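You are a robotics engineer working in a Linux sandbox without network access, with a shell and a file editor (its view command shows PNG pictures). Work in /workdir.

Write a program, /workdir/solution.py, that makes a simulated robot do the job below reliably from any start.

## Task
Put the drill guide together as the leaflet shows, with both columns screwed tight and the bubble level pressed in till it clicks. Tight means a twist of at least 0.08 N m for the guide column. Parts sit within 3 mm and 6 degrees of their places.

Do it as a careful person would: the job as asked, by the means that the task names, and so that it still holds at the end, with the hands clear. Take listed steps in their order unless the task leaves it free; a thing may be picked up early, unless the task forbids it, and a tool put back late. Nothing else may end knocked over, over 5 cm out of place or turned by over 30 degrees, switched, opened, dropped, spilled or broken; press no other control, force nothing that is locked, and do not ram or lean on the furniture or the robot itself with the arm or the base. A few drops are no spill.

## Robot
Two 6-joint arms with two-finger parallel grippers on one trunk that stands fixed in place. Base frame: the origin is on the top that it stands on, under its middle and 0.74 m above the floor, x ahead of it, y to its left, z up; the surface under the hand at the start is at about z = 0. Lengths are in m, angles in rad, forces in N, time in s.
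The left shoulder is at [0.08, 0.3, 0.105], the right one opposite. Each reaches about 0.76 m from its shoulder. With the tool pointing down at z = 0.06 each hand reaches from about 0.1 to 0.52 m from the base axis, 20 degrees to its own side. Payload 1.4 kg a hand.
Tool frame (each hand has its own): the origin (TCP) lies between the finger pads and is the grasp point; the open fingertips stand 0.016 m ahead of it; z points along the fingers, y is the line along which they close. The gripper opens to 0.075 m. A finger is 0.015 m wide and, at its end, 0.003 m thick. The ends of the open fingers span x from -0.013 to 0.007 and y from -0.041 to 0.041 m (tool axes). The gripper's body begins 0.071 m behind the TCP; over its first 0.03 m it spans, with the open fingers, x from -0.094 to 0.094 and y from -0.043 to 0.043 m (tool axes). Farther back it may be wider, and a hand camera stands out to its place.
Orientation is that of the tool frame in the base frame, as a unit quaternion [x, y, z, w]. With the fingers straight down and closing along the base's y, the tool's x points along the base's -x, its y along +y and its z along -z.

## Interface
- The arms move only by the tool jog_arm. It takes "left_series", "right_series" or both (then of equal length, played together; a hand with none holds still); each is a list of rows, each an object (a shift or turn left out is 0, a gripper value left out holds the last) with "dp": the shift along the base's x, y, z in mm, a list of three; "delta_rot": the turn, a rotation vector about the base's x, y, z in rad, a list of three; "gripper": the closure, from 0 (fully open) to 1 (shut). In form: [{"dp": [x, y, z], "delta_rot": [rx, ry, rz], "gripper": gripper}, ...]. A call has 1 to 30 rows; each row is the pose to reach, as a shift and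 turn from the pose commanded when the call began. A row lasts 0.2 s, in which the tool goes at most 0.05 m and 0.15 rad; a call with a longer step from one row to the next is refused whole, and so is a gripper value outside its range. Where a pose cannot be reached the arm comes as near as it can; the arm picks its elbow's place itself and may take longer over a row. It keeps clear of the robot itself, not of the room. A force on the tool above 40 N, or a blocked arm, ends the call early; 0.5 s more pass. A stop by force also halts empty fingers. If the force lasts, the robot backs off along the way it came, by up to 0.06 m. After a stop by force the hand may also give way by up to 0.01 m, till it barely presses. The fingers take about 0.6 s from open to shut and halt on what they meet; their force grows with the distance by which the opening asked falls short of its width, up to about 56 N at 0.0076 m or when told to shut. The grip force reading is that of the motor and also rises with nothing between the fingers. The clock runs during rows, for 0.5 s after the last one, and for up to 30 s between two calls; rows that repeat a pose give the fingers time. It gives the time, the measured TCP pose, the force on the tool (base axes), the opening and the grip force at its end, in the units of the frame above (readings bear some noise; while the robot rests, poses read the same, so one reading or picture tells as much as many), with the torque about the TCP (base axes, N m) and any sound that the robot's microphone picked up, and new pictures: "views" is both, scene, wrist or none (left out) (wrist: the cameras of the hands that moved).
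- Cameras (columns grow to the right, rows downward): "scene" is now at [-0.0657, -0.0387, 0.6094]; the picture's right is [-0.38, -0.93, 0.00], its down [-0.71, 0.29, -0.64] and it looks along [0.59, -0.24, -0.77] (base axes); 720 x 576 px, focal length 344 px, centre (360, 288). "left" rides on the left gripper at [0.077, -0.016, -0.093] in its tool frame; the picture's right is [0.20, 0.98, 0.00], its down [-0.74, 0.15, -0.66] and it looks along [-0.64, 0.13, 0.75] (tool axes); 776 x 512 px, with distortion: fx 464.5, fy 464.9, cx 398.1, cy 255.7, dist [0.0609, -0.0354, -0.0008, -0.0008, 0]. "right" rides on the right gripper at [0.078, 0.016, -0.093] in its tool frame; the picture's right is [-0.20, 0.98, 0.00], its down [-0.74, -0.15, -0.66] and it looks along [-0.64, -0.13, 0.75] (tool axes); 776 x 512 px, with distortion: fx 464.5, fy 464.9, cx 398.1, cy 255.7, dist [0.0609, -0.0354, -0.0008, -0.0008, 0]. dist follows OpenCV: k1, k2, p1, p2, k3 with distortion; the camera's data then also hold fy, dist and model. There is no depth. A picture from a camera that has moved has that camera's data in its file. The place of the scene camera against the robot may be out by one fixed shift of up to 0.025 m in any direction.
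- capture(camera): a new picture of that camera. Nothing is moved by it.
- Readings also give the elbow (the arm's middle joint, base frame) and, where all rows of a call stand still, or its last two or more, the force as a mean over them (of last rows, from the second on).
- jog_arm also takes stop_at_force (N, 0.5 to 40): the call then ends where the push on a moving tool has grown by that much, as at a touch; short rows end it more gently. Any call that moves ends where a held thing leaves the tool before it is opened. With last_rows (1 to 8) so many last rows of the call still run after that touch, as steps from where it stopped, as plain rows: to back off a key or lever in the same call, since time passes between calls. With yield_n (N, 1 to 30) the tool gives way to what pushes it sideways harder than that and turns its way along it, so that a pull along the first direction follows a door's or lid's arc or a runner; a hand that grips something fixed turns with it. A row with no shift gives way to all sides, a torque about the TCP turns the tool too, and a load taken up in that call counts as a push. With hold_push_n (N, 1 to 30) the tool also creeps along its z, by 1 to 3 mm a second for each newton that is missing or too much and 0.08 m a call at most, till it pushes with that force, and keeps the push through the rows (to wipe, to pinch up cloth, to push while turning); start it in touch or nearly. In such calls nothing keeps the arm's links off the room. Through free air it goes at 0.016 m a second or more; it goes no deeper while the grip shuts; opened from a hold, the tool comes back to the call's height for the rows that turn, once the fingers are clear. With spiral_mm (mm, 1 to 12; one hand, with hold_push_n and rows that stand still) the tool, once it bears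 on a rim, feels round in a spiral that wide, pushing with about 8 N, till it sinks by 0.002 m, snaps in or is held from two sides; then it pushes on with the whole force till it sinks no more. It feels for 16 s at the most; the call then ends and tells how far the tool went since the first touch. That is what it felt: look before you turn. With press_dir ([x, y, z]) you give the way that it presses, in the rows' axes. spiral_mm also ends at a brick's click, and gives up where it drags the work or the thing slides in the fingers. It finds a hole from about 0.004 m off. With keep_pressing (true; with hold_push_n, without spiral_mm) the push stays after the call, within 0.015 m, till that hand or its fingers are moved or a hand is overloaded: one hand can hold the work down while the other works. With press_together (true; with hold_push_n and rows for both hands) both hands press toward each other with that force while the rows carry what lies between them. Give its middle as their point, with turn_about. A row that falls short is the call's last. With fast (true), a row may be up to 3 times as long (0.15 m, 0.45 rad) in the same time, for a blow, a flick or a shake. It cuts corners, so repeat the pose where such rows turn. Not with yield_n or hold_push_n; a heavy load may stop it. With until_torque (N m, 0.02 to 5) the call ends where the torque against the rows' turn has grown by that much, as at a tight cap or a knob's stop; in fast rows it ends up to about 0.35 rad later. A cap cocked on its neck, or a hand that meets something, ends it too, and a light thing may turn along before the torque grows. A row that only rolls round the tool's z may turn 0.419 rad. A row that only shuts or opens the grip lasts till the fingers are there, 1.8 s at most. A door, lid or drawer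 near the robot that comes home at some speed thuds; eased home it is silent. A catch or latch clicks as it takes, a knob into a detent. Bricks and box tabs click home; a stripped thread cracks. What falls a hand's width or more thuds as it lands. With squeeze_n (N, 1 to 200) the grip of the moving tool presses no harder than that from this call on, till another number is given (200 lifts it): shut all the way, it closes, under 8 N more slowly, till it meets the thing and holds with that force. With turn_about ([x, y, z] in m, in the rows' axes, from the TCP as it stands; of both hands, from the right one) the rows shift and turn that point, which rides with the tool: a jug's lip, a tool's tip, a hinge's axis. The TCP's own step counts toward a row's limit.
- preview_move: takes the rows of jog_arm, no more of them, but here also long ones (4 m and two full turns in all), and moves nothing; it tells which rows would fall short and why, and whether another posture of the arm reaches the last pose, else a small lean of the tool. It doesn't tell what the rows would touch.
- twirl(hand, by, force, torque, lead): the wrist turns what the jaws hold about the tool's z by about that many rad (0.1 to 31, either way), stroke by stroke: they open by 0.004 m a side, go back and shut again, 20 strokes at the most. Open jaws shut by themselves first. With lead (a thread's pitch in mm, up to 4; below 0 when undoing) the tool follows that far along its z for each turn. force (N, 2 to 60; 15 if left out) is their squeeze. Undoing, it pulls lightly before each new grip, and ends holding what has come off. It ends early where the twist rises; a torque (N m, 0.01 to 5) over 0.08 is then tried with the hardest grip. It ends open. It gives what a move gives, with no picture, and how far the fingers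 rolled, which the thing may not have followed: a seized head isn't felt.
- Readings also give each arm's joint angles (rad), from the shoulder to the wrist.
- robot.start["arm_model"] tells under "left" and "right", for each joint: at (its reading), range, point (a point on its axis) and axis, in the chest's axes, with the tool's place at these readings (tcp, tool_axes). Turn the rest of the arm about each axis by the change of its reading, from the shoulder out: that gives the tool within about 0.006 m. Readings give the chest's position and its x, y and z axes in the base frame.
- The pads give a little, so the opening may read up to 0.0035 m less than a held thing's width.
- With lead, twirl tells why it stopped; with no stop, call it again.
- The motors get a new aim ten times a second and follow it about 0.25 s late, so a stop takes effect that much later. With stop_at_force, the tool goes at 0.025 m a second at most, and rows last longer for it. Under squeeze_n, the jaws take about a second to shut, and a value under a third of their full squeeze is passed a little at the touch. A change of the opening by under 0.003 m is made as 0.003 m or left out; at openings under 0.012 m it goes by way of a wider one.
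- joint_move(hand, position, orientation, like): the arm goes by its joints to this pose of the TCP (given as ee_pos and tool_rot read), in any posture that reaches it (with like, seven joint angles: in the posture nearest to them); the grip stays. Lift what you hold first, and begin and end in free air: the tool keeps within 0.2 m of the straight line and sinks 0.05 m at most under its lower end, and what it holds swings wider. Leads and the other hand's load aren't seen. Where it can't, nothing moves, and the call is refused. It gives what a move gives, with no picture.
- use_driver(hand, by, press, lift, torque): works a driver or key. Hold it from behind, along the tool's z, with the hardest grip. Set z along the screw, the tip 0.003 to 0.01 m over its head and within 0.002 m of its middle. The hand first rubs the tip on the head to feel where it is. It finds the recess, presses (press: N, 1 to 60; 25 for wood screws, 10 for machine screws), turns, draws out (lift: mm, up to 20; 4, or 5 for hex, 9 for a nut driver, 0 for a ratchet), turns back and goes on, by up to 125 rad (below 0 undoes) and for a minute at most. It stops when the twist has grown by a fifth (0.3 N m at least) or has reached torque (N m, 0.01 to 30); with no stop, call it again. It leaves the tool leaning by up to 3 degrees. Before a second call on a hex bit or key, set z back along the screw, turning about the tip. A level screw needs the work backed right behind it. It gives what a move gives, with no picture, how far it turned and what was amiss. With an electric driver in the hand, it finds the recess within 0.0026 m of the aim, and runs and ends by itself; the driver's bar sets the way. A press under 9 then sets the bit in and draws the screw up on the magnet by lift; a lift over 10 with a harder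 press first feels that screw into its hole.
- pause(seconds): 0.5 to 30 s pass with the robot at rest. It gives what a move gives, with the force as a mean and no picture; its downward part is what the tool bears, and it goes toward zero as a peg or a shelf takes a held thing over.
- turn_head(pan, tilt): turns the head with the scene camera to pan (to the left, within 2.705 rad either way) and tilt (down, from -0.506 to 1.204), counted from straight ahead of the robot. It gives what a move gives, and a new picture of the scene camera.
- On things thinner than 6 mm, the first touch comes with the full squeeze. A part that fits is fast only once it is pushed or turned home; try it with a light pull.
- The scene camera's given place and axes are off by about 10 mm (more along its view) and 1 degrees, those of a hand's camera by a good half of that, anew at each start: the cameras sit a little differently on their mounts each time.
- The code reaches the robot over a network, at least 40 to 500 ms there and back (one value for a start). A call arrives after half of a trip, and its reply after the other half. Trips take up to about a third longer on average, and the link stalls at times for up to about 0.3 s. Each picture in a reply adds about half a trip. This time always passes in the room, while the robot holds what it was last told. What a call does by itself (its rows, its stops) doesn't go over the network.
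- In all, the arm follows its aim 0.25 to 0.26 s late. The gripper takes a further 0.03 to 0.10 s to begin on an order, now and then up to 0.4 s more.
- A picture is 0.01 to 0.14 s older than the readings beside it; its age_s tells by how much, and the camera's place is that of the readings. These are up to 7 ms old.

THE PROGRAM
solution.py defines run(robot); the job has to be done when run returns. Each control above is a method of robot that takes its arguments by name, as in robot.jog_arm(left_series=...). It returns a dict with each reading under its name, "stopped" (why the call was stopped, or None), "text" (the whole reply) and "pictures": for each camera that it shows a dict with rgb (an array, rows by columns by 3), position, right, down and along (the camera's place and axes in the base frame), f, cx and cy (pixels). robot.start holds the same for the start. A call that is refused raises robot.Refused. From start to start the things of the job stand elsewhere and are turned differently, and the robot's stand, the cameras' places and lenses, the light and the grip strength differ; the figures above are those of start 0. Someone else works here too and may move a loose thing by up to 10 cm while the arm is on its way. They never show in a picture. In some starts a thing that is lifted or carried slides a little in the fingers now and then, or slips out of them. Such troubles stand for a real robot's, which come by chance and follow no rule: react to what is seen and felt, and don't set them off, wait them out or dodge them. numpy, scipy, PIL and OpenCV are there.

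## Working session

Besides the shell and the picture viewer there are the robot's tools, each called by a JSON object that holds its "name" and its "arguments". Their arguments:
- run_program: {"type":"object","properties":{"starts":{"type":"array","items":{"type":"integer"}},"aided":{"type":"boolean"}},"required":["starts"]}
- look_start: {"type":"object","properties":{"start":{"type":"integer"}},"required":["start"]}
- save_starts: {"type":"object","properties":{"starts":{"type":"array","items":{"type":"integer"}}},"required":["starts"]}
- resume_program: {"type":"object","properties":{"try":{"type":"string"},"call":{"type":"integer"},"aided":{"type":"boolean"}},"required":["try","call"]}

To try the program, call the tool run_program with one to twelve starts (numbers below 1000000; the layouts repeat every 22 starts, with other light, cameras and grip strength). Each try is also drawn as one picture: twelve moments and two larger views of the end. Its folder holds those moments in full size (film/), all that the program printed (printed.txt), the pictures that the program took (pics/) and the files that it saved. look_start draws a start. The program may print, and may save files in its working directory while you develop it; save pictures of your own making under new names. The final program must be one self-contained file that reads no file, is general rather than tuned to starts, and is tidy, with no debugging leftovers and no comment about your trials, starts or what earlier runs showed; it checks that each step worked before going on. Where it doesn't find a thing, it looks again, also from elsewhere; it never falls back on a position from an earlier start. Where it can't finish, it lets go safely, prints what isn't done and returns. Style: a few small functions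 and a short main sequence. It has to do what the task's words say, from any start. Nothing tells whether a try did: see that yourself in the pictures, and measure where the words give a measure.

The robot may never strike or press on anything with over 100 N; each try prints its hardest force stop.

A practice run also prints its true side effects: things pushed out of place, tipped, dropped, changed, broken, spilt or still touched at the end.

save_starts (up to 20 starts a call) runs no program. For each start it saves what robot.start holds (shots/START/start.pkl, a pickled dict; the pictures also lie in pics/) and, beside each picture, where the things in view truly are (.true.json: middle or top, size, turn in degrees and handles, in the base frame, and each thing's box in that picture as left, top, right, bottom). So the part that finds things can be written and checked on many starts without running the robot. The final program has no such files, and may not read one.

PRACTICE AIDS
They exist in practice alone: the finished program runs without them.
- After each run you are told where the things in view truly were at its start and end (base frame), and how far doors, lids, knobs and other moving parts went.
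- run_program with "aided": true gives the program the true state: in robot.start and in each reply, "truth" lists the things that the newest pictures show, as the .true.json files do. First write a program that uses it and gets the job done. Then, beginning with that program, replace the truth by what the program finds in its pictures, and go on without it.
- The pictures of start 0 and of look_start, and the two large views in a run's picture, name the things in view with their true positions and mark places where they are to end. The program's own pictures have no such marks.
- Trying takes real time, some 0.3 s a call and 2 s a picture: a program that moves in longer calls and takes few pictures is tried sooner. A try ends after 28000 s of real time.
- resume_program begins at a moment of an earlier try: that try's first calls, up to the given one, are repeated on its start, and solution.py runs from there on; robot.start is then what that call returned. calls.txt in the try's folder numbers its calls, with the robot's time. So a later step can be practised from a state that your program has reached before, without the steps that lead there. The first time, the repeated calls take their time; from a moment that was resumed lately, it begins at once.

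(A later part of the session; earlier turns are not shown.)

```bash
cd /workdir; cat src/a_geom.py src/b_shapes.py src/c_kit.py src/d_vision.py
```

```text
"""Puts the drill guide together with the right arm, guided by its hand camera.

Each picture is matched with a model of the kit, edge by edge. That gives the true pose of the
hand, of the parts and of the part in the fingers, so every move is aimed by what is seen.
"""
from collections import namedtuple
from contextlib import suppress

import cv2
import numpy as np
from scipy.ndimage import gaussian_filter1d
from scipy.spatial import ConvexHull
from scipy.spatial.transform import Rotation

MM = 0.001
DEG = np.pi / 180
UP = np.array([0.0, 0.0, 1.0])


class Trouble(Exception):
    """A step cannot be finished."""


# ---------------------------------------------------------------- poses

def rotation(vector):
    return cv2.Rodrigues(np.asarray(vector, float))[0]


def rotvec(matrix):
    return Rotation.from_matrix(matrix).as_rotvec()


def pose(place=(0, 0, 0), turn=np.eye(3)):
    result = np.eye(4)
    result[:3, :3], result[:3, 3] = turn, place
    return result


def upright(x, y, z, yaw=0.0):
    return pose((x, y, z), rotation(yaw * UP))


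def inverse(frame):
    return pose(-frame[:3, :3].T @ frame[:3, 3], frame[:3, :3].T)


def carry(frame, points):
    return np.asarray(points) @ frame[:3, :3].T + frame[:3, 3]


def unit(vectors):
    return vectors / (np.linalg.norm(vectors, axis=-1, keepdims=True) + 1e-12)


def heading(frame):
    return np.arctan2(frame[1, 0], frame[0, 0])


def first(option):
    return option[0]


def change(start, end):
    """The shift and the turn that lead from one pose to another."""
    return np.r_[end[:3, 3] - start[:3, 3], rotvec(end[:3, :3] @ start[:3, :3].T)]


def changed(frame, step):
    return pose(frame[:3, 3] + step[:3], rotation(step[3:]) @ frame[:3, :3])


def between(start, end, share):
    return changed(start, share * change(start, end))


def apart(start, end):
    """The distance and the angle between two poses."""
    cosine = (np.trace(end[:3, :3] @ start[:3, :3].T) - 1) / 2
    return np.linalg.norm(end[:3, 3] - start[:3, 3]), np.arccos(np.clip(cosine, -1, 1))


def line(start, end, stride):
    """Poses along the straight way, the end included."""
    distance, angle = apart(start, end)
    count = int(max(distance / stride, angle / min(0.12, 6 * stride))) + 1
    return [between(start, end, k / count) for k in range(1, count + 1)]


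def aim(azimuth, lean):
    """Tool axes: fingers down, leaned towards the azimuth, closing level and across it."""
    return rotation(azimuth * UP) @ rotation((0, -lean, 0)) @ np.diag([-1.0, 1.0, -1.0])


def lying(direction):
    """The axes of a rod that lies with its top in that direction and its x downward."""
    return rotation(direction * UP) @ rotation((0, np.pi / 2, 0))


# ---------------------------------------------------------------- shapes

# How the colour changes from inside a part to outside it; zero allows any change.
DARK, PALE, ANY = (0.58, 0.58, 0.58), (-0.58, -0.58, -0.58), (0.0, 0.0, 0.0)
TEAL, ORANGE, YELLOW, GREEN = (0.85, -0.35, -0.35), (-0.6, 0.55, 0.55), (-0.4, -0.3, 0.9), (0.8, -0.6, 0.0)


def edge_rows(points, along, outward, tint, comb=0.0):
    """Edge samples, one per row: point, tangent, outward direction, tint, coil pitch."""
    columns = [np.broadcast_to(c, points.shape) for c in (points, along, outward, tint)]
    return np.hstack(columns + [np.full((len(points), 1), comb)])


class Solid:
    """A convex shape, given by the normals of its faces and its extent along them."""

    def __init__(self, faces, extent):
        self.faces, self.extent = faces, extent

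    def hides(self, eye, points, margin):
        """Whether the shape, grown by the margin, lies between the eye and each point."""
        room = self.extent + margin - self.faces @ eye
        rate = (points - eye) @ self.faces.T
        cross = room / np.where(np.abs(rate) < 1e-9, 1e-9, rate)
        enter = np.where(rate < -1e-9, cross, 0).max(1)
        return enter < np.where(rate < -1e-9, 1, cross).min(1)


class Block(Solid):
    """An upright prism with rounded corners, given in mm; a rod if it is all corner. Its two bevels may differ."""

    def __init__(self, radius, low, high, tint, at=(0, 0), half=None, bevel=0.0, comb=0.0, gap=3.0):
        self.radius, self.low, self.high = radius * MM, low * MM, high * MM
        self.tint, self.bevels, self.comb, self.gap = tint, np.full(2, bevel) * MM, comb * MM, gap * MM
        self.at = np.array(at) * MM
        self.core = np.array(half or (radius, radius)) * MM - self.radius
        self.rim, self.out = self.trace()
        angles = np.arange(24) * np.pi / 12
        walls = np.c_[np.cos(angles), np.sin(angles)]
        super().__init__(np.r_[np.c_[walls, np.zeros(24)], [UP, -UP]],
                         np.r_[walls @ self.at + np.abs(walls) @ self.core + self.radius, self.high, -self.low])

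    def trace(self):
        """Points round the prism and their outward normals."""
        count = 4 * max(4, int(np.ceil(np.pi / 2 * self.radius / self.gap))) if self.radius else 0
        angles = (np.arange(count) + 0.5) * 2 * np.pi / max(count, 1)
        out = [np.c_[np.cos(angles), np.sin(angles)]]
        rim = [np.sign(out[0]) * self.core + self.radius * out[0]]
        for normal in np.r_[np.eye(2), -np.eye(2)]:
            span = np.abs(normal[::-1]) * self.core
            count = int(2 * span.max() / self.gap)
            steps = (np.arange(count)[:, None] + 0.5) * 2 / max(count, 1) - 1
            rim.append(normal * (self.core + self.radius) + steps * span)
            out.append(np.tile(normal, (count, 1)))
        return [np.pad(np.vstack(rows), ((0, 0), (0, 1))) for rows in ([r + self.at for r in rim], out)]

    def edges(self, eye):
        """The outline seen from the eye, and the creases of an unbevelled block."""
        rows = [self.sides(eye)]
        along = np.cross(UP, self.out)
        for height, sign, bevel in zip((self.low, self.high), (-1, 1), self.bevels):
            points = self.rim + height * UP
            front = ((eye - points) * self.out).sum(1)
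            above = sign * (eye[2] - height)
            flat = (np.abs(front) > abs(above))[:, None]
            points = points - bevel * np.where(flat, self.out, sign * UP)
            outward = unit(self.out + sign * UP)
            rows.append(edge_rows(points, along, outward, self.tint)[(front > 0) != (above > 0)])
            if above > 0 and not bevel:
                rows.append(edge_rows(points, along, outward, ANY)[front > 0])
        return np.vstack(rows)

    def sides(self, eye):
        count = max(2, int((self.high - self.low) / self.gap))
        heights = np.linspace(self.low + self.bevels[0] + MM, self.high - self.bevels[1] - MM, count)
        rows = []
        for sign in (1, -1):
            centre = self.at
            for _ in range(3):
                sight = eye[:2] - centre
                graze = np.arccos(min(0.99, self.radius / np.linalg.norm(sight)))
                angle = np.arctan2(sight[1], sight[0]) + sign * graze
                normal = np.array([np.cos(angle), np.sin(angle), 0.0])
                centre = self.at + np.sign(normal[:2]) * self.core
            foot = np.r_[centre, 0] + self.radius * normal
            rows.append(edge_rows(foot + heights[:, None] * UP, UP, normal, self.tint, self.comb))
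        return np.vstack(rows)

    def distance(self, points):
        level = np.linalg.norm(np.maximum(np.abs(points[:, :2] - self.at) - self.core, 0), axis=1) - self.radius
        upward = np.maximum(points[:, 2] - self.high, self.low - points[:, 2])
        return np.where((level > 0) & (upward > 0), np.hypot(level, upward), np.maximum(level, upward))


class Hole(Block):
    """The bevelled mouth of a bore in a top face."""

    def __init__(self, radius, height, at=(0, 0), bevel=0.8):
        super().__init__(radius, height - bevel, height, DARK, at, bevel=bevel, gap=2.0)

    def edges(self, eye):
        above = eye[2] - self.high
        front = ((eye - self.rim) * self.out).sum(1)
        points = self.rim + np.where((front > above)[:, None], self.high * UP + self.bevels[1] * self.out, self.low * UP)
        steep = above > 0.2 * np.linalg.norm(eye[:2] - self.at)
        return edge_rows(points, np.cross(UP, self.out), self.out, DARK)[:len(points) * steep]


class Body:
    """Something rigid, with its pose in its parent's frame. A stray part is one that has left its packing."""

    def __init__(self, name, parent=None, local=np.eye(4), blocks=(), holes=()):
        self.name, self.parent, self.local = name, parent, local.copy()
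        self.blocks, self.holes, self.stray = blocks, holes, False

    @property
    def size(self):
        """Its greatest radius and its height."""
        return max(block.radius + block.core.max() for block in self.blocks), max(block.high for block in self.blocks)

    @property
    def middle(self):
        return carry(self.world, self.size[1] / 2 * UP)

    @property
    def world(self):
        return self.parent.world @ self.local if self.parent else self.local

    def chain(self):
        return [self] + (self.parent.chain() if self.parent else [])

    def attach(self, parent, world=None):
        world = self.world if world is None else world
        self.parent, self.local = parent, inverse(parent.world) @ world if parent else world

    def edges(self, eye):
        """Edge samples in the body's frame that its own blocks leave in view."""
        rows = np.vstack([block.edges(eye) for block in self.blocks])
        for block in self.blocks:
            rows = rows[~block.hides(eye, rows[:, :3], -0.5 * MM - block.bevels.max() / 2)]
        return np.vstack([rows] + [hole.edges(eye) for hole in self.holes])

    def hides(self, eye, points, margin):
        into = inverse(self.world)
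        return np.any([block.hides(carry(into, eye), carry(into, points), margin) for block in self.blocks], axis=0)

    def distance(self, points):
        points = carry(inverse(self.world), points)
        return np.min([block.distance(points) for block in self.blocks], axis=0)

    def skin(self):
        """Points all over the body's walls, in its own frame."""
        return np.vstack([block.rim[::int(7 * MM / block.gap)] + height * UP for block in self.blocks
                          for height in np.linspace(block.low, block.high, 2 + int(100 * (block.high - block.low)))])


class Fingers(Body):
    """Both fingers, in the tool's frame."""

    # outer root, outer knee, outer tip, near and far corner of the pad's tip, far and near corner of its root
    CORNERS = MM * np.array([[6.1, 23.9, -51.5], [6.1, 7.5, -12.4], [5.9, 2.7, 15.6], [4.9, 0.1, 15.5],
                             [-7.6, -0.4, 13.1], [-57.6, 2.7, -43.1], [4.7, 2.7, -50.9]])
    ROOT = MM * np.array([[10, 0, -62], [10, 28, -62], [-70, 0, -62], [-50, 28, -62], [10, 28, -48]])
    width = 0.075

    def placed(self, points, side):
        return (points + (0, self.width / 2, 0)) * (1, side, 1)

    def hulls(self):
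        parts = self.CORNERS[1:5], np.r_[self.CORNERS[[0, 1, 3, 4, 5, 6]], self.ROOT]
        return [self.placed(part, side) for part in parts for side in (1, -1)]

    def adjust(self, width):
        self.width = width
        planes = [ConvexHull(hull).equations for hull in self.hulls()]
        self.blocks = [Solid(rows[:, :3], -rows[:, 3]) for rows in planes]

    def edges(self, eye):
        rows = []
        for side in (1, -1):
            corners = self.placed(self.CORNERS, side)
            lines = [(0, 1, 14), (1, 2, 6), (2, 3, 2)]
            if side * eye[1] < self.width / 2 - 4 * MM:
                lines += [(3, 4, 4), (4, 5, 16)]
            for first, last, count in lines:
                start, along = corners[first], corners[last] - corners[first]
                outward = unit(np.cross(along, start - eye))
                outward *= np.sign(outward @ (start - corners.mean(0)))
                points = start + np.linspace(0.12, 0.88, count)[:, None] * along
                rows.append(edge_rows(points, unit(along), outward, DARK))
        return np.vstack(rows)


# ---------------------------------------------------------------- the kit (mm)

BOARD_TOP, PLATE_TOP, STUD_TOP, LEAFLET_FOOT = 12, 30.1, 41.7, 140
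STUDS, PIN_HOLES, RECESS = ((48, 0), (-48, 0)), ((24, 36), (-24, 36)), (0, -34)
PEGS = (7.5, (-123, 2)), (7.5, (-188, 2)), (3.5, (-150, 65)), (3.5, (-225, 65))

SHAPES = {
    "board": ([Block(0, 1.4, BOARD_TOP, PALE, half=(250, 110), gap=6),
               Block(3.2, BOARD_TOP, 19.9, DARK, (-215, -62), (17, 17)),
               Block(3.2, BOARD_TOP, 25.7, DARK, (-140, -62), (38, 13))]
              + [Block(radius, BOARD_TOP, 26, DARK, at) for radius, at in PEGS], []),
    "base": ([Block(10.3, 14.4, PLATE_TOP, TEAL, half=(75, 50))]
             + [Block(4, PLATE_TOP, STUD_TOP, ANY, at, bevel=0.9) for at in STUDS],
             [Hole(9.4, PLATE_TOP, at, 0.5) for at in ((0, 0), RECESS)]
             + [Hole(6.25, PLATE_TOP, at, 0.5) for at in PIN_HOLES]),
    "bushing": ([Block(9, 0, 15, YELLOW, bevel=1.0, gap=2), Block(12.85, 15, 27.2, YELLOW, bevel=0.8, gap=2)],
                [Hole(4.5, 27.2, bevel=1.75)]),
    "pin": ([Block(5.9, 0, 42.2, DARK, bevel=1.15, gap=1.5)], []),
    "level": ([Block(8.9, 0, 15.4, YELLOW, bevel=0.9, gap=1.5), Block(6.9, 15.2, 15.4, GREEN, bevel=0.01, gap=1.5)], []),
    "column": ([Block(8, 0, 150.2, ANY, bevel=(0, 1.6), gap=2), Block(4.2, 0, 0.2, DARK, bevel=0.01, gap=1),
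                Block(6.4, 150, 150.2, ANY, bevel=0.01, gap=1)], []),
    "spring": ([Block(11.4, 0.6, 69.6, DARK, bevel=0.8, comb=5.5, gap=2)], []),
    "carriage": ([Block(12.6, 0.3, 24, ORANGE, half=(66, 19))], [Hole(8.4, 24, at, 1.3) for at in STUDS + ((0, 0),)]),
    "stand": ([Block(25.9, 0, 62, ANY)], []),
    "spindle": ([Block(4, 0, 62, ANY, bevel=2.0, gap=2), Block(8, 62, 91, ANY, bevel=0.8, gap=2),
                 Block(14, 91, 99, DARK, bevel=0.8, gap=2), Block(10.2, 95, 126.5, DARK, bevel=0.8, gap=6)], []),
}

# Where the parts are packed on the board: only the places to look at first.
PACKING = {"base": [(0, 30, 12)], "bushing": [(-215, -62, 12)], "pin": [(-117, -62, 12), (-163, -62, 12)],
           "level": [(140, -68, 12)], "column": [(-150, 65, 12), (-225, 65, 12)],
           "spring": [(-123, 2, 12), (-188, 2, 12)], "carriage": [(180, -12, 12)],
           "stand": [(200, 68, 12)], "spindle": [(200, 68, 16)]}


class Kit:
    """The board and all the parts."""

    def __init__(self):
        self.board = Body("board", None, np.eye(4), *SHAPES["board"])
        self.parts = {name: [Body(name, self.board, pose(np.array(at) * MM), *SHAPES[name]) for at in places]
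                      for name, places in PACKING.items()}
        self.base = self.parts["base"][0]
        self.bodies = [self.board] + [part for parts in self.parts.values() for part in parts]

    def floor(self, points):
        """The height of the table, the board or the base's plate under each point."""
        heights = np.zeros(len(points))
        for body in self.bodies[:2]:
            slab, local = body.blocks[0], carry(inverse(body.world), points) * (1, 1, 0)
            heights[slab.distance(local + slab.high * UP) < 1e-6] = body.world[2, 3] + slab.high
        return heights

    def tangled(self, part, frame):
        """Whether the part, in that pose, would reach into another body or another body into it."""
        skin, into = carry(frame, part.skin()), part.world @ inverse(frame)
        gaps = [np.r_[body.distance(skin), part.distance(carry(into @ body.world, body.skin()))].min()
                for body in self.bodies if body is not part]
        return min(gaps) < -2.5 * MM

    def hover(self, part, frame):
        """How far the part, in that pose, is from resting on something: with its foot, or on both sides of its middle."""
        local = part.skin()
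        skin, along = carry(frame, local), local[:, 2] / part.size[1] - 0.5
        gaps = np.min([skin[:, 2]] + [body.distance(skin) for body in self.bodies if body is not part], axis=0)
        return gaps.min() if abs(frame[2, 2]) > 0.9 else max(gaps[along < 0].min(), gaps[along > 0].min())

    def clearance(self, tools, spheres, ignore=()):
        """For each tool pose, the gap from the spheres to the table, the leaflet's side and the bodies."""
        tools = np.array(tools)
        points = (spheres[:, :3] @ tools[:, :3, :3].transpose(0, 2, 1) + tools[:, None, :3, 3]).reshape(-1, 3)
        _, y, z = carry(inverse(self.board.world), points).T
        gaps = [z, LEAFLET_FOOT * MM + 0.36 * z - y] + [b.distance(points) for b in self.bodies if b not in ignore]
        return (np.min(gaps, axis=0).reshape(len(tools), -1) - spheres[:, 3]).min(1)


# ---------------------------------------------------------------- seeing

WIDE, FINE = (24, 16), (10, 7, 4, 3, 2)


def sample(image, pixels):
    pixels = pixels.astype(np.float32)
    return cv2.remap(image, pixels[..., 0], pixels[..., 1], cv2.INTER_LINEAR, borderMode=cv2.BORDER_REPLICATE)


def doubt(tilt, yaw, across, height):
    """How far a pose may be off in its parent's axes, given in degrees and mm."""
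    return np.array([across * MM, across * MM, height * MM, tilt * DEG, tilt * DEG, yaw * DEG]) + 1e-7


class View:
    """An undistorted picture of the hand camera, and the fitting of bodies to it."""

    def __init__(self, picture, camera, fingers):
        self.camera, self.fingers = camera, fingers
        self.focal = np.array([picture["f"], picture.get("fy", picture["f"])])
        self.centre = np.array([picture["cx"], picture["cy"]])
        lens = np.array([[self.focal[0], 0, self.centre[0]], [0, self.focal[1], self.centre[1]], [0, 0, 1]])
        bend = np.array(picture.get("dist", np.zeros(5)))
        rgb = cv2.undistort(picture["rgb"], lens, bend)
        self.rgb = cv2.GaussianBlur(rgb.astype(np.float32), (0, 0), 0.7)
        self.frame = (cv2.undistort(np.full(rgb.shape[:2], 255, np.uint8), lens, bend) == 255).astype(np.uint8)
        self.frame = cv2.erode(self.frame, np.ones((9, 9)), borderValue=0)
        self.frame[-50:] = 0
        self.clear = self.frame * (1 - self.finger_mask())
        self.support = {}

    def project(self, points):
        return np.clip(points[..., :2] / np.maximum(points[..., 2:], MM) * self.focal + self.centre, -5000, 5000)

    def finger_mask(self):
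        mask = np.zeros_like(self.frame)
        for hull in self.fingers.hulls():
            pixels = self.project(carry(inverse(self.camera.local), hull))
            cv2.fillConvexPoly(mask, cv2.convexHull(np.int32(np.round(pixels))), 1)
        return cv2.dilate(mask, np.ones((7, 7)))

    def outline(self, body, others):
        """The body's edge samples that are in sight."""
        eye = self.camera.world[:3, 3]
        rows = body.edges(carry(inverse(body.world), eye))
        if not len(rows):
            return rows
        points = carry(inverse(self.camera.world) @ body.world, rows[:, :3])
        between_fingers = self.fingers.parent in body.chain() and body.name in ("fingers", "column")
        free = sample(self.frame if between_fingers else self.clear, self.project(points)[None])[0]
        rows = rows[(points[:, 2] > 0.02) & (free > 0)]
        for other in others + [self.fingers] * between_fingers:
            if other is not body and len(rows):
                margin = -0.7 * MM if other.name in ("board", "base") else 0.7 * MM
                rows = rows[~other.hides(eye, carry(body.world, rows[:, :3]), margin)]
        return rows

    def pixels(self, body, rows):
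        """Where edge samples lie in the picture, their outward normals, and pixels per metre along them."""
        to_camera = inverse(self.camera.world) @ body.world
        pixels, ahead, outside = (self.project(carry(to_camera, rows[:, :3] + 1e-4 * step))
                                  for step in (0, rows[:, 3:6], rows[:, 6:9]))
        normals = unit((ahead - pixels)[:, ::-1] * (1, -1))
        normals *= np.where(((outside - pixels) * normals).sum(1) < 0, -1, 1)[:, None]
        return pixels, normals, np.linalg.norm(ahead - pixels, axis=1) * 1e4

    def match(self, body, rows, reach):
        """The nearest fitting edge across each sample: its pixel, the normal and a weight."""
        pixels, normals, scale = self.pixels(body, rows)
        steps = np.arange(-reach - 2, reach + 2.1, 0.5)
        line = pixels[:, None] + normals[:, None] * steps[None, :, None]
        along = normals[:, None, ::-1] * (1, -1)
        if rows[:, 12].any():
            pitch = (rows[:, 12] * scale)[:, None, None]
            profile = np.min([sample(self.rgb, line + k * pitch * along) for k in np.linspace(-0.5, 0.5, 9)], axis=0)
        else:
            profile = np.mean([sample(self.rgb, line + k * along) for k in (-1.5, 0, 1.5)], axis=0)
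        rise, steps = profile[:, 2:] - profile[:, :-2], steps[1:-1]
        tinted = np.maximum(np.einsum("ijk,ik->ij", rise, rows[:, 9:12]), 0)
        gleam = gaussian_filter1d(rise.mean(2, keepdims=True), 5, axis=1, mode="nearest")
        slope = np.where(rows[:, 9:12].any(1)[:, None], tinted, 1.5 * np.linalg.norm(rise - gleam, axis=2))
        peaks = (slope[:, 1:-1] >= slope[:, :-2]) & (slope[:, 1:-1] > slope[:, 2:])
        best = (slope[:, 1:-1] * peaks * np.exp(-0.5 * (steps[1:-1] / reach) ** 2)).argmax(1) + 1
        index = np.arange(len(rows))
        before, top, after = (slope[index, best + k] for k in (-1, 0, 1))
        offset = steps[best] + np.clip(0.25 * (before - after) / np.minimum(before - 2 * top + after, -1e-6), -1, 1)
        contrast = top * peaks[index, best - 1] / np.maximum(profile[index, best + 1].mean(1) + 20, 110)
        return pixels + normals * offset[:, None], normals, np.clip((contrast - 0.02) / 0.08, 0, 1)

    def misfit(self, body, rows, found, normals, movers):
        """Each sample's distance from its edge in pixels, and how it changes as the movers move."""
        points = carry(body.world, rows[:, :3])
        seen = carry(inverse(self.camera.world), points)
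        error = ((self.project(seen) - found) * normals).sum(1)
        pull = normals * self.focal / seen[:, 2:]
        pull = np.c_[pull, -(pull * seen[:, :2]).sum(1) / seen[:, 2]] @ self.camera.world[:3, :3].T
        rates = np.zeros((len(rows), 6 * len(movers)))
        for k, mover in enumerate(movers):
            sign = (mover in body.chain()) - (mover in self.camera.chain())
            if sign:
                axes = mover.world[:3, :3] @ mover.local[:3, :3].T
                rates[:, 6 * k:6 * k + 6] = sign * np.c_[pull @ axes, np.cross(points - mover.world[:3, 3], pull) @ axes]
        return error, rates

    def fit(self, bodies, doubts, reaches, others, also=()):
        """Moves the doubted bodies so that the edges of the bodies lie on those of this picture and any further ones."""
        movers, views = list(doubts), (self, *also)
        start = [mover.local for mover in movers]
        prior = np.concatenate([doubts[mover] for mover in movers]) ** -2
        shift = np.zeros(len(prior))
        for reach in reaches:
            outlines = [(view, body, view.outline(body, others)) for view in views for body in bodies]
            matches = [(view, body, rows, *view.match(body, rows, reach)) for view, body, rows in outlines if len(rows)]
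            spread = max(0.6, reach / 4)
            for _ in range(4):
                stiffness, push = np.diag(prior), prior * shift
                for view, body, rows, found, normals, weight in matches:
                    error, rates = view.misfit(body, rows, found, normals, movers)
                    weight = weight / (spread ** 2 + error ** 2) / (1 + (error / spread / 3) ** 2) / 3
                    stiffness = stiffness + rates.T @ (rates * weight[:, None])
                    push = push + rates.T @ (error * weight)
                shift = shift - np.linalg.solve(stiffness, push)
                for mover, local, step in zip(movers, start, shift.reshape(-1, 6)):
                    mover.local = changed(local, step)
        for view, body, _ in outlines:
            view.support[body] = 0, 0.0
        for view, body, rows, found, normals, weight in matches:
            hits = (np.abs(view.misfit(body, rows, found, normals, [])[0]) < 1.2) & (weight > 0.1)
            view.support[body] = len(rows), hits.mean()

    def tally(self, bodies):
        """How many of the bodies' samples were in sight in the last fit, and the share that lay on edges."""
        counts, shares = np.array([self.support.get(body, (0, 0.0)) for body in bodies]).T
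        return counts.sum(), counts @ shares / max(counts.sum(), 1)

    def shows(self, bodies, share, count=15):
        return (np.array(self.tally(bodies)) >= (count, share)).all()

    def merit(self, bodies):
        count, share = self.tally(bodies)
        return count * (share - 0.7)

    def refit(self, bodies, mover, wide, shifts, others, count, share=0.62, slider=None):
        """Fits afresh with the mover or the slider shifted in each way, and keeps a fit that is clearly better."""
        slider = slider or mover
        old = best = self.merit(bodies) + 0.1 * self.tally(bodies)[0], mover.local, slider.local, dict(self.support)
        for shift in shifts:
            mover.local, slider.local = old[1], pose(shift) @ old[2]
            self.fit(bodies, {mover: wide}, WIDE + FINE, others)
            if self.merit(bodies) > best[0] and self.shows(bodies, share, count):
                best = self.merit(bodies), mover.local, slider.local, dict(self.support)
        _, mover.local, slider.local, self.support = best
        return best is not old

    def keep(self, known):
        """Makes the view stay true when the hand moves on, and blanks out the known parts and the edges of board and base."""
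        self.camera, mask = Body("camera", None, self.camera.world), np.zeros_like(self.clear)
        for body in known:
            for block in body.blocks * (body.name not in ("board", "base")):
                corners = np.r_[block.rim + block.low * UP, block.rim + block.high * UP]
                corners = carry(inverse(self.camera.world) @ body.world, corners)
                if corners[:, 2].min() > 0.02:
                    cv2.fillConvexPoly(mask, cv2.convexHull(np.int32(self.project(corners))), 1)
            rows = self.outline(body, known)
            pixels, normals, scale = self.pixels(body, rows)
            for pixel, along in zip(pixels, normals[:, ::-1] * (1, -1) * scale[:, None] * body.blocks[0].gap / 2):
                cv2.line(mask, *(np.int32(pixel + side * along) for side in (1, -1)), 1)
        self.clear = self.clear * (1 - cv2.dilate(mask, np.ones((5, 5))))

    def scan(self, body, stances, spots, step):
        """The body in each stance on the spots where its outline parts the colours well, with scores, best first."""
        shade = cv2.GaussianBlur(np.log(self.rgb + 12), (0, 0), 1.5)
        eye, to_camera = self.camera.world[:3, 3], inverse(self.camera.world)
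        spots = spots[(np.abs(self.project(carry(to_camera, spots)) - self.centre) < 1.2 * self.centre).all(1)]
        tiles, found = np.round(spots[:, :2] / 0.04), []
        for tile in np.unique(tiles, axis=0):
            near = spots[(tiles == tile).all(1)]
            for stance in stances:
                rows = body.edges(carry(inverse(stance), eye - near.mean(0)))
                rows = rows[rows[:, 9:12].any(1) | (body.name in ("column", "spindle"))]
                rows = rows[::max(1, len(rows) // 50)]
                points, along = carry(stance, rows[:, :3]), rows[:, 3:6] @ stance[:3, :3].T
                across = unit(np.cross(along, points + near.mean(0) - eye))
                across *= np.sign((across * (rows[:, 6:9] @ stance[:3, :3].T)).sum(1))[:, None]
                inside, outside = (self.project(carry(to_camera, points + side * step * across + near[:, None]))
                                   for side in (-0.8, 0.8))
                seen = np.prod([sample(self.clear, at) for at in (inside, outside, (inside + outside) / 2)], axis=0)
                contrast = sample(shade, outside) - sample(shade, inside)
                gain = np.where(rows[:, 9:12].any(1), (contrast * rows[:, 9:12]).sum(2), 2.5 * contrast.std(2) + 0.4 * np.abs(contrast.mean(2)))
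                score = (np.clip(gain / 0.35, -0.5, 1) * seen).sum(1) / (0.6 * seen.sum(1) + 0.4 * len(rows))
                found.append((score.max(), pose(near[score.argmax()]) @ stance))
        return sorted(found, key=first, reverse=True)
```

```bash
cd /workdir; cat src/e_arm.py src/f_cell.py
```

```text
# ---------------------------------------------------------------- the arm

JOINTS = [0, 1, 3, 4, 5, 6]
FULL_OPENING = 0.075
CAMERA_BODY = np.array([86, 16, -102]) * MM


# Slices through a finger (mm): tool z, x of its far edge, thickness.
FINGER_SLICES = ((14, -7, 3), (10, -10, 3.5), (5, -15, 4.5), (0, -19, 5.5), (-6, -25, 6.5), (-12, -30, 7.5),
                 (-20, -37, 11), (-30, -46, 15), (-40, -58, 19), (-52, -94, 24))


def hand_spheres(opening):
    """Spheres that cover the hand, one per row: centre in the tool's frame, radius."""
    rows = [(x, side * (opening / MM + thick) / 2, z, thick / 2) for z, far, thick in FINGER_SLICES for side in (1, -1)
            for x in np.linspace(6 - thick / 2, far + thick / 2, int((6 - far) / max(thick / 2, 4)) + 1)]
    rails = [(x, y, -83, 12) for x in np.linspace(-82, 0, 8) for y in np.linspace(-33, 33, 7)]
    wrist = [(-44, 0, z, 33) for z in range(-110, -200, -20)] + [(-44, 0, -220, 50)]
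    camera = [(x, 12, x / 6 - 118, 9) for x in range(-10, 70, 12)] + [(86, 16, -102, 24)]
    return np.array(rows + rails + wrist + camera) * MM


class Linkage:
    """The right arm's joints, and how the true pose of the tool differs from the read one."""

    def __init__(self, start):
        model, chest = start["arm_model"]["right"], np.array(start["chest position"])
        self.zero, self.limits = np.array(model["at"])[JOINTS], np.array(model["range"])[JOINTS]
        self.points, self.axes = np.array(model["point"])[JOINTS] + chest, unit(np.array(model["axis"])[JOINTS])
        self.tool = pose(model["tcp"] + chest, Rotation.from_matrix(np.array(model["tool_axes"]).T).as_matrix())
        self.offsets, self.rest, self.learnt_at = np.zeros(6), np.zeros(6), np.zeros(6)
        self.weight, self.evidence = np.diag(np.r_[[3 * DEG] * 6, 0.03, 0.03, 0.01] ** -2), np.zeros(9)

    def forward(self, angles):
        """The tool's pose, a point on each joint's axis, and how the tool shifts and turns with each joint."""
        link, points, axes = np.eye(4), [], []
        for point, axis, angle in zip(self.points, self.axes, angles - self.zero):
            points.append(carry(link, point))
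            axes.append(link[:3, :3] @ axis)
            turn = rotation(axis * angle)
            link = link @ pose(point - turn @ point, turn)
        tool = link @ self.tool
        return tool, points, np.c_[np.cross(axes, tool[:3, 3] - points), axes].T

    def error(self, angles):
        return self.forward(angles)[2] @ self.offsets + self.rest

    def learn(self, angles, error, sure):
        """Takes in a seen error; a sure one also tells of the offset in each joint and in the map."""
        rates = self.forward(angles)[2]
        if sure:
            effects = np.c_[rates, np.eye(6, 3)]
            news = min(1, np.abs(angles - self.learnt_at).max() / 0.3 + 0.05)
            weighted = news * effects.T / doubt(0.6, 0.6, 2, 2) ** 2
            self.weight, self.evidence = self.weight + weighted @ effects, self.evidence + weighted @ error
            self.offsets, self.learnt_at = np.linalg.solve(self.weight, self.evidence)[:6], angles
        self.rest = error - rates @ self.offsets

    def solve(self, goal, angles):
        """Joint angles for a true pose and their least distance from a limit, below zero if out of reach."""
        for _ in range(40):
            tool, points, rates = self.forward(angles)
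            miss = change(changed(tool, rates @ self.offsets + self.rest), goal)
            if np.abs(miss).max() < 1e-4:
                upper_arm = np.linspace(points[1], points[2], 20)
                room = np.linalg.norm(upper_arm - carry(tool, CAMERA_BODY), axis=1).min() - 0.04
                return angles, min(*(angles - self.limits[:, 0]), *(self.limits[:, 1] - angles), 6 * room)
            step = np.linalg.solve(rates.T @ rates + 1e-5 * np.eye(6), rates.T @ miss)
            angles = angles + step * min(1, 0.4 / np.abs(step).max())
            angles[5] = (angles[5] + np.pi) % (2 * np.pi) - np.pi
        return angles, -1.0


class Arm:
    """Moves the right hand. `tool` is its true pose: the reading, corrected by what the pictures showed."""

    def __init__(self, robot):
        self.robot, self.linkage, self.clicks = robot, Linkage(robot.start), 0
        self.tool = Body("tool")
        self.fingers = Fingers("fingers", self.tool)
        self.take(robot.start)
        picture = robot.start["pictures"]["right"]
        axes = Rotation.from_matrix(np.array([picture["right"], picture["down"], picture["along"]]).T)
        self.camera = Body("camera", self.tool, inverse(self.read) @ pose(picture["position"], axes.as_matrix()))

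    def take(self, reply):
        self.reply = reply
        self.read = pose(reply["right_ee_pos"], Rotation.from_quat(reply["right_tool_rot"]).as_matrix())
        self.angles = np.array(reply["right_joint angles"])[JOINTS]
        self.clicks += "snap" in reply.get("text", "")
        self.fingers.adjust(reply["right_width"])
        self.tool.local = changed(self.read, self.linkage.error(self.angles))

    def learn(self, sure):
        self.linkage.learn(self.angles, change(self.read, self.tool.local), sure)

    def picture(self):
        return View(self.robot.capture(camera="right")["pictures"]["right"], self.camera, self.fingers)

    def jog(self, rows, **options):
        try:
            self.take(self.robot.jog_arm(right_series=rows, **options))
        except self.robot.Refused as refusal:
            raise Trouble(f"a move was refused ({refusal})") from refusal
        return not self.reply["stopped"]

    def swing(self, goal, share):
        """The pose that the tool passes when all joints turn evenly towards the goal."""
        angles = self.linkage.solve(goal, self.angles)[0]
        return self.linkage.forward(self.angles + share * (angles - self.angles))[0]

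    def follow(self, goals):
        """How the true poses will read, and how near the joints come to a limit: below zero if out of reach."""
        angles, least, readings = self.angles, np.inf, []
        for goal in goals:
            angles, margin = self.linkage.solve(goal, angles)
            readings.append(changed(goal, -self.linkage.error(angles)))
            least = min(least, margin)
            if least < 0:
                break
        return readings, least

    def leeway(self, goals):
        return self.follow(goals)[1]

    @staticmethod
    def rows(start, readings):
        steps = [change(start, reading) for reading in readings]
        return [{"dp": list(step[:3] / MM), "delta_rot": list(step[3:])} for step in steps]

    def clears_body(self, goals):
        """Whether the robot would take these true poses without meeting itself."""
        rows = self.rows(self.read, self.follow(goals)[0])
        return "robot's body" not in self.robot.preview_move(right_series=rows)["text"]

    def move(self, *goals, stride=0.025, **options):
        """Takes the tool through true poses; tells whether nothing stopped it."""
        poses = [self.tool.world]
        for goal in goals:
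            poses += line(poses[-1], goal, stride)
        readings, leeway = self.follow(poses[1:])
        if leeway < 0:
            raise Trouble("a pose is out of reach")
        readings.insert(0, self.read)
        for first in range(0, len(readings) - 1, 29):
            rows = self.rows(readings[first], readings[first + 1:first + 30])
            if not self.jog(rows + rows[-1:], **options):
                return False
        return True

    def shift(self, vector, **options):
        return self.move(pose(vector) @ self.tool.world, **options)

    def open(self, width):
        self.jog([{"gripper": float(np.clip(1 - width / FULL_OPENING, 0, 1))}] * 2)

    def grip(self, force):
        self.jog([{"gripper": 1.0}] * 4, squeeze_n=force)


# ---------------------------------------------------------------- hand and eye together

BERTH = 16 * MM
STAR = np.r_[np.zeros((1, 3)), np.eye(3), -np.eye(3)]

# How far a part may shift along and turn about the tool's axes while it is held fast, and when it has slid.
HELD_FAST = np.r_[np.array([0.4, 0.15, 0.4]) * MM, np.array([0.3, 0.7, 0.3]) * DEG]
SLID = np.r_[np.array([0.6, 0.25, 0.6]) * MM, np.array([0.5, 6, 0.5]) * DEG]


class Cell:
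    """The arm and the kit, and what is known of them."""

    def __init__(self, robot):
        self.arm, self.kit = Arm(robot), Kit()
        self.pads = Body("pads", self.arm.tool)
        self.wanted, self.held, self.lost, self.grasp = None, None, None, None
        self.taken_from, self.last_sure, self.misses, self.snags, self.laid_out = None, None, [], 0, False
        self.dice = np.random.default_rng(0)

    def known(self):
        return [body for body in self.kit.bodies if body is not self.lost]

    def look(self, wide=False, doubts=()):
        """Takes a picture and brings the hand, the base, the wanted part and the doubted ones into line with it."""
        arm, kit = self.arm, self.kit
        view, known = arm.picture(), self.known()
        scenery = [body for body in known if body is not self.held]
        movable = [body for body in scenery if body in (kit.base, self.wanted) and body.parent is kit.board]
        loose = {body: doubt(1, 2, 1, 0.5) if body.stray else doubt(0, 0.5, 0.7, 0) for body in movable}
        loose[arm.tool] = doubt(0.8, 0.8, 4, 3) if wide else doubt(0.6, 0.6, 2, 2)
        loose.update(doubts)
        if wide:
            view.fit(scenery, {arm.tool: loose[arm.tool]}, WIDE, known)
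        view.fit(scenery, loose, FINE, known)
        if not view.shows(scenery, 0.68):
            view.refit(scenery, arm.tool, doubt(1, 1, 4, 4), 8 * MM * STAR, known, 80)
        for body in movable:
            count = 60 if body is kit.base else 20
            if not view.shows([body], 0.55) and view.refit([body], body, doubt(0, 5, 6, 0), STAR[:1], known, count):
                view.fit(scenery, loose, FINE, known)
        arm.learn(sure=view.shows(scenery, 0.68, 120))
        if self.held:
            self.watch(view, wide)
        return view

    def watch(self, view, wide):
        """Finds how the part lies in the fingers now, as it may have turned or slid."""
        self.pads.local = self.grasp
        view.fit([self.held], {self.pads: HELD_FAST}, FINE, self.kit.bodies)
        if wide and (self.held.name == "column" or not view.shows([self.held], 0.8)):
            down = unit(-self.arm.tool.world[2, :3] * (1, 0, 1))
            spare = 17 * MM * down[2] - (carry(self.in_hand(), self.held.skin()) @ down).min()
            drops, before = np.outer(np.arange(-6 * MM, spare, 2 * MM), down), self.held.local
            for loose in (HELD_FAST, SLID):
                shifts = drops + before[:3, 3] - self.held.local[:3, 3]
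                if view.refit([self.held], self.pads, loose, shifts, self.kit.bodies, 20, 0.7, self.held):
                    self.grasp = self.pads.local

    def clasp(self, part, point, across):
        """Ties a part to the hand, with its gripped point midway between the pads and square to them."""
        local = inverse(self.arm.tool.world) @ part.world
        self.grasp = self.pads.local = pose(carry(local, point) * (1, 0, 1))
        square = rotation(np.cross(local[:3, :3] @ across, (0, 1, 0))) @ local[:3, :3]
        self.held, part.parent, part.local = part, self.pads, pose(-square @ point, square)

    def in_hand(self):
        return inverse(self.arm.tool.world) @ self.held.world

    def spheres(self):
        """Spheres that cover the hand and what it holds."""
        spheres = hand_spheres(self.arm.fingers.width)
        if self.held:
            return np.r_[spheres, np.pad(carry(self.in_hand(), self.held.skin()), ((0, 0), (0, 1)))]
        return spheres

    def near(self, tool, spread):
        """A random pose near the given one, mostly higher and nearer to the arm."""
        upright_load = self.held and self.held.world[2, 2] > 0.9
        lean = 0 if upright_load else self.dice.uniform(-2, 6) * spread
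        turn = rotation(self.dice.normal(0, 5 * spread) * UP) @ tool[:3, :3] @ rotation((0, -lean, 0))
        return pose(tool[:3, 3] + self.dice.normal((-0.3, -0.5, 0.6), 1.0) * spread, turn)

    def route(self, goal):
        """A way to the goal that is in reach and gives everything a berth, grown from both ends."""
        spheres, ends = self.spheres(), np.array([self.arm.tool.world, goal])
        gaps = self.kit.clearance(ends, spheres, [self.held])
        if self.arm.leeway([goal]) <= 0.02 or gaps[1] < -3 * MM:
            raise Trouble("a pose is out of reach or leaves the hand no room")

        def free(start, end):
            poses = np.array(line(start, end, 0.008))
            away = np.linalg.norm(poses[:, None, :3, 3] - ends[:, :3, 3], axis=2)
            need = np.minimum(BERTH, (gaps - MM + 0.15 * away).min(1))
            return (self.kit.clearance(poses, spheres, [self.held]) >= need).all() and self.arm.leeway(poses[::-2]) > 0.02

        trees, sample = ([[ends[0]]], [[ends[1]]]), goal
        for count in range(600):
            ways = [min(tree, key=lambda way: np.dot(apart(way[-1], sample), (1, 0.1))) for tree in trees]
            links = [free(way[-1], sample) for way in ways]
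            if all(links):
                way, short = ways[0] + [sample] + ways[1][::-1], [ends[0]]
                while len(way) > 1:
                    way = way[next((k for k in range(len(way) - 1, 1, -1) if free(way[0], way[k])), 1):]
                    short.append(way[0])
                return short[1:]
            for tree, way, link in zip(trees, ways, links):
                tree += [way + [sample]] * int(link)
            start, end = (tree[self.dice.integers(len(tree))][-1] for tree in trees)
            share = self.dice.choice([0, 0.25, 0.5, 0.75, 1])
            centre = self.arm.swing(goal, share) if count % 2 else between(start, end, share)
            sample = self.near(centre, min(0.05, 0.02 + count * MM))
        raise Trouble("no clear way was found")

    def travel(self, goal):
        for waypoint in self.route(goal):
            if not self.arm.move(waypoint):
                raise Trouble("the arm was stopped on its way")
        return self.look(wide=True)

    def ease(self, tools, opening, ignore):
        """How well a way of the tool suits, from 1 at best to below 0: by reach and by the room round the hand."""
        reach = self.arm.leeway(tools) / 0.25
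        if reach < 0:
            return -9
        spheres = hand_spheres(opening)
        tips = spheres[:, 2] > -15 * MM
        fine = np.concatenate([np.linspace(start, end, 4) for start, end in zip(tools, tools[1:])])
        at_tips = self.kit.clearance(fine, spheres[tips], ignore).min() / MM
        behind = self.kit.clearance(tools, spheres[~tips], ignore).min() / MM
        return min(1, reach, behind / 12, (at_tips + 10) / 12, at_tips / 2 + 0.5)
```

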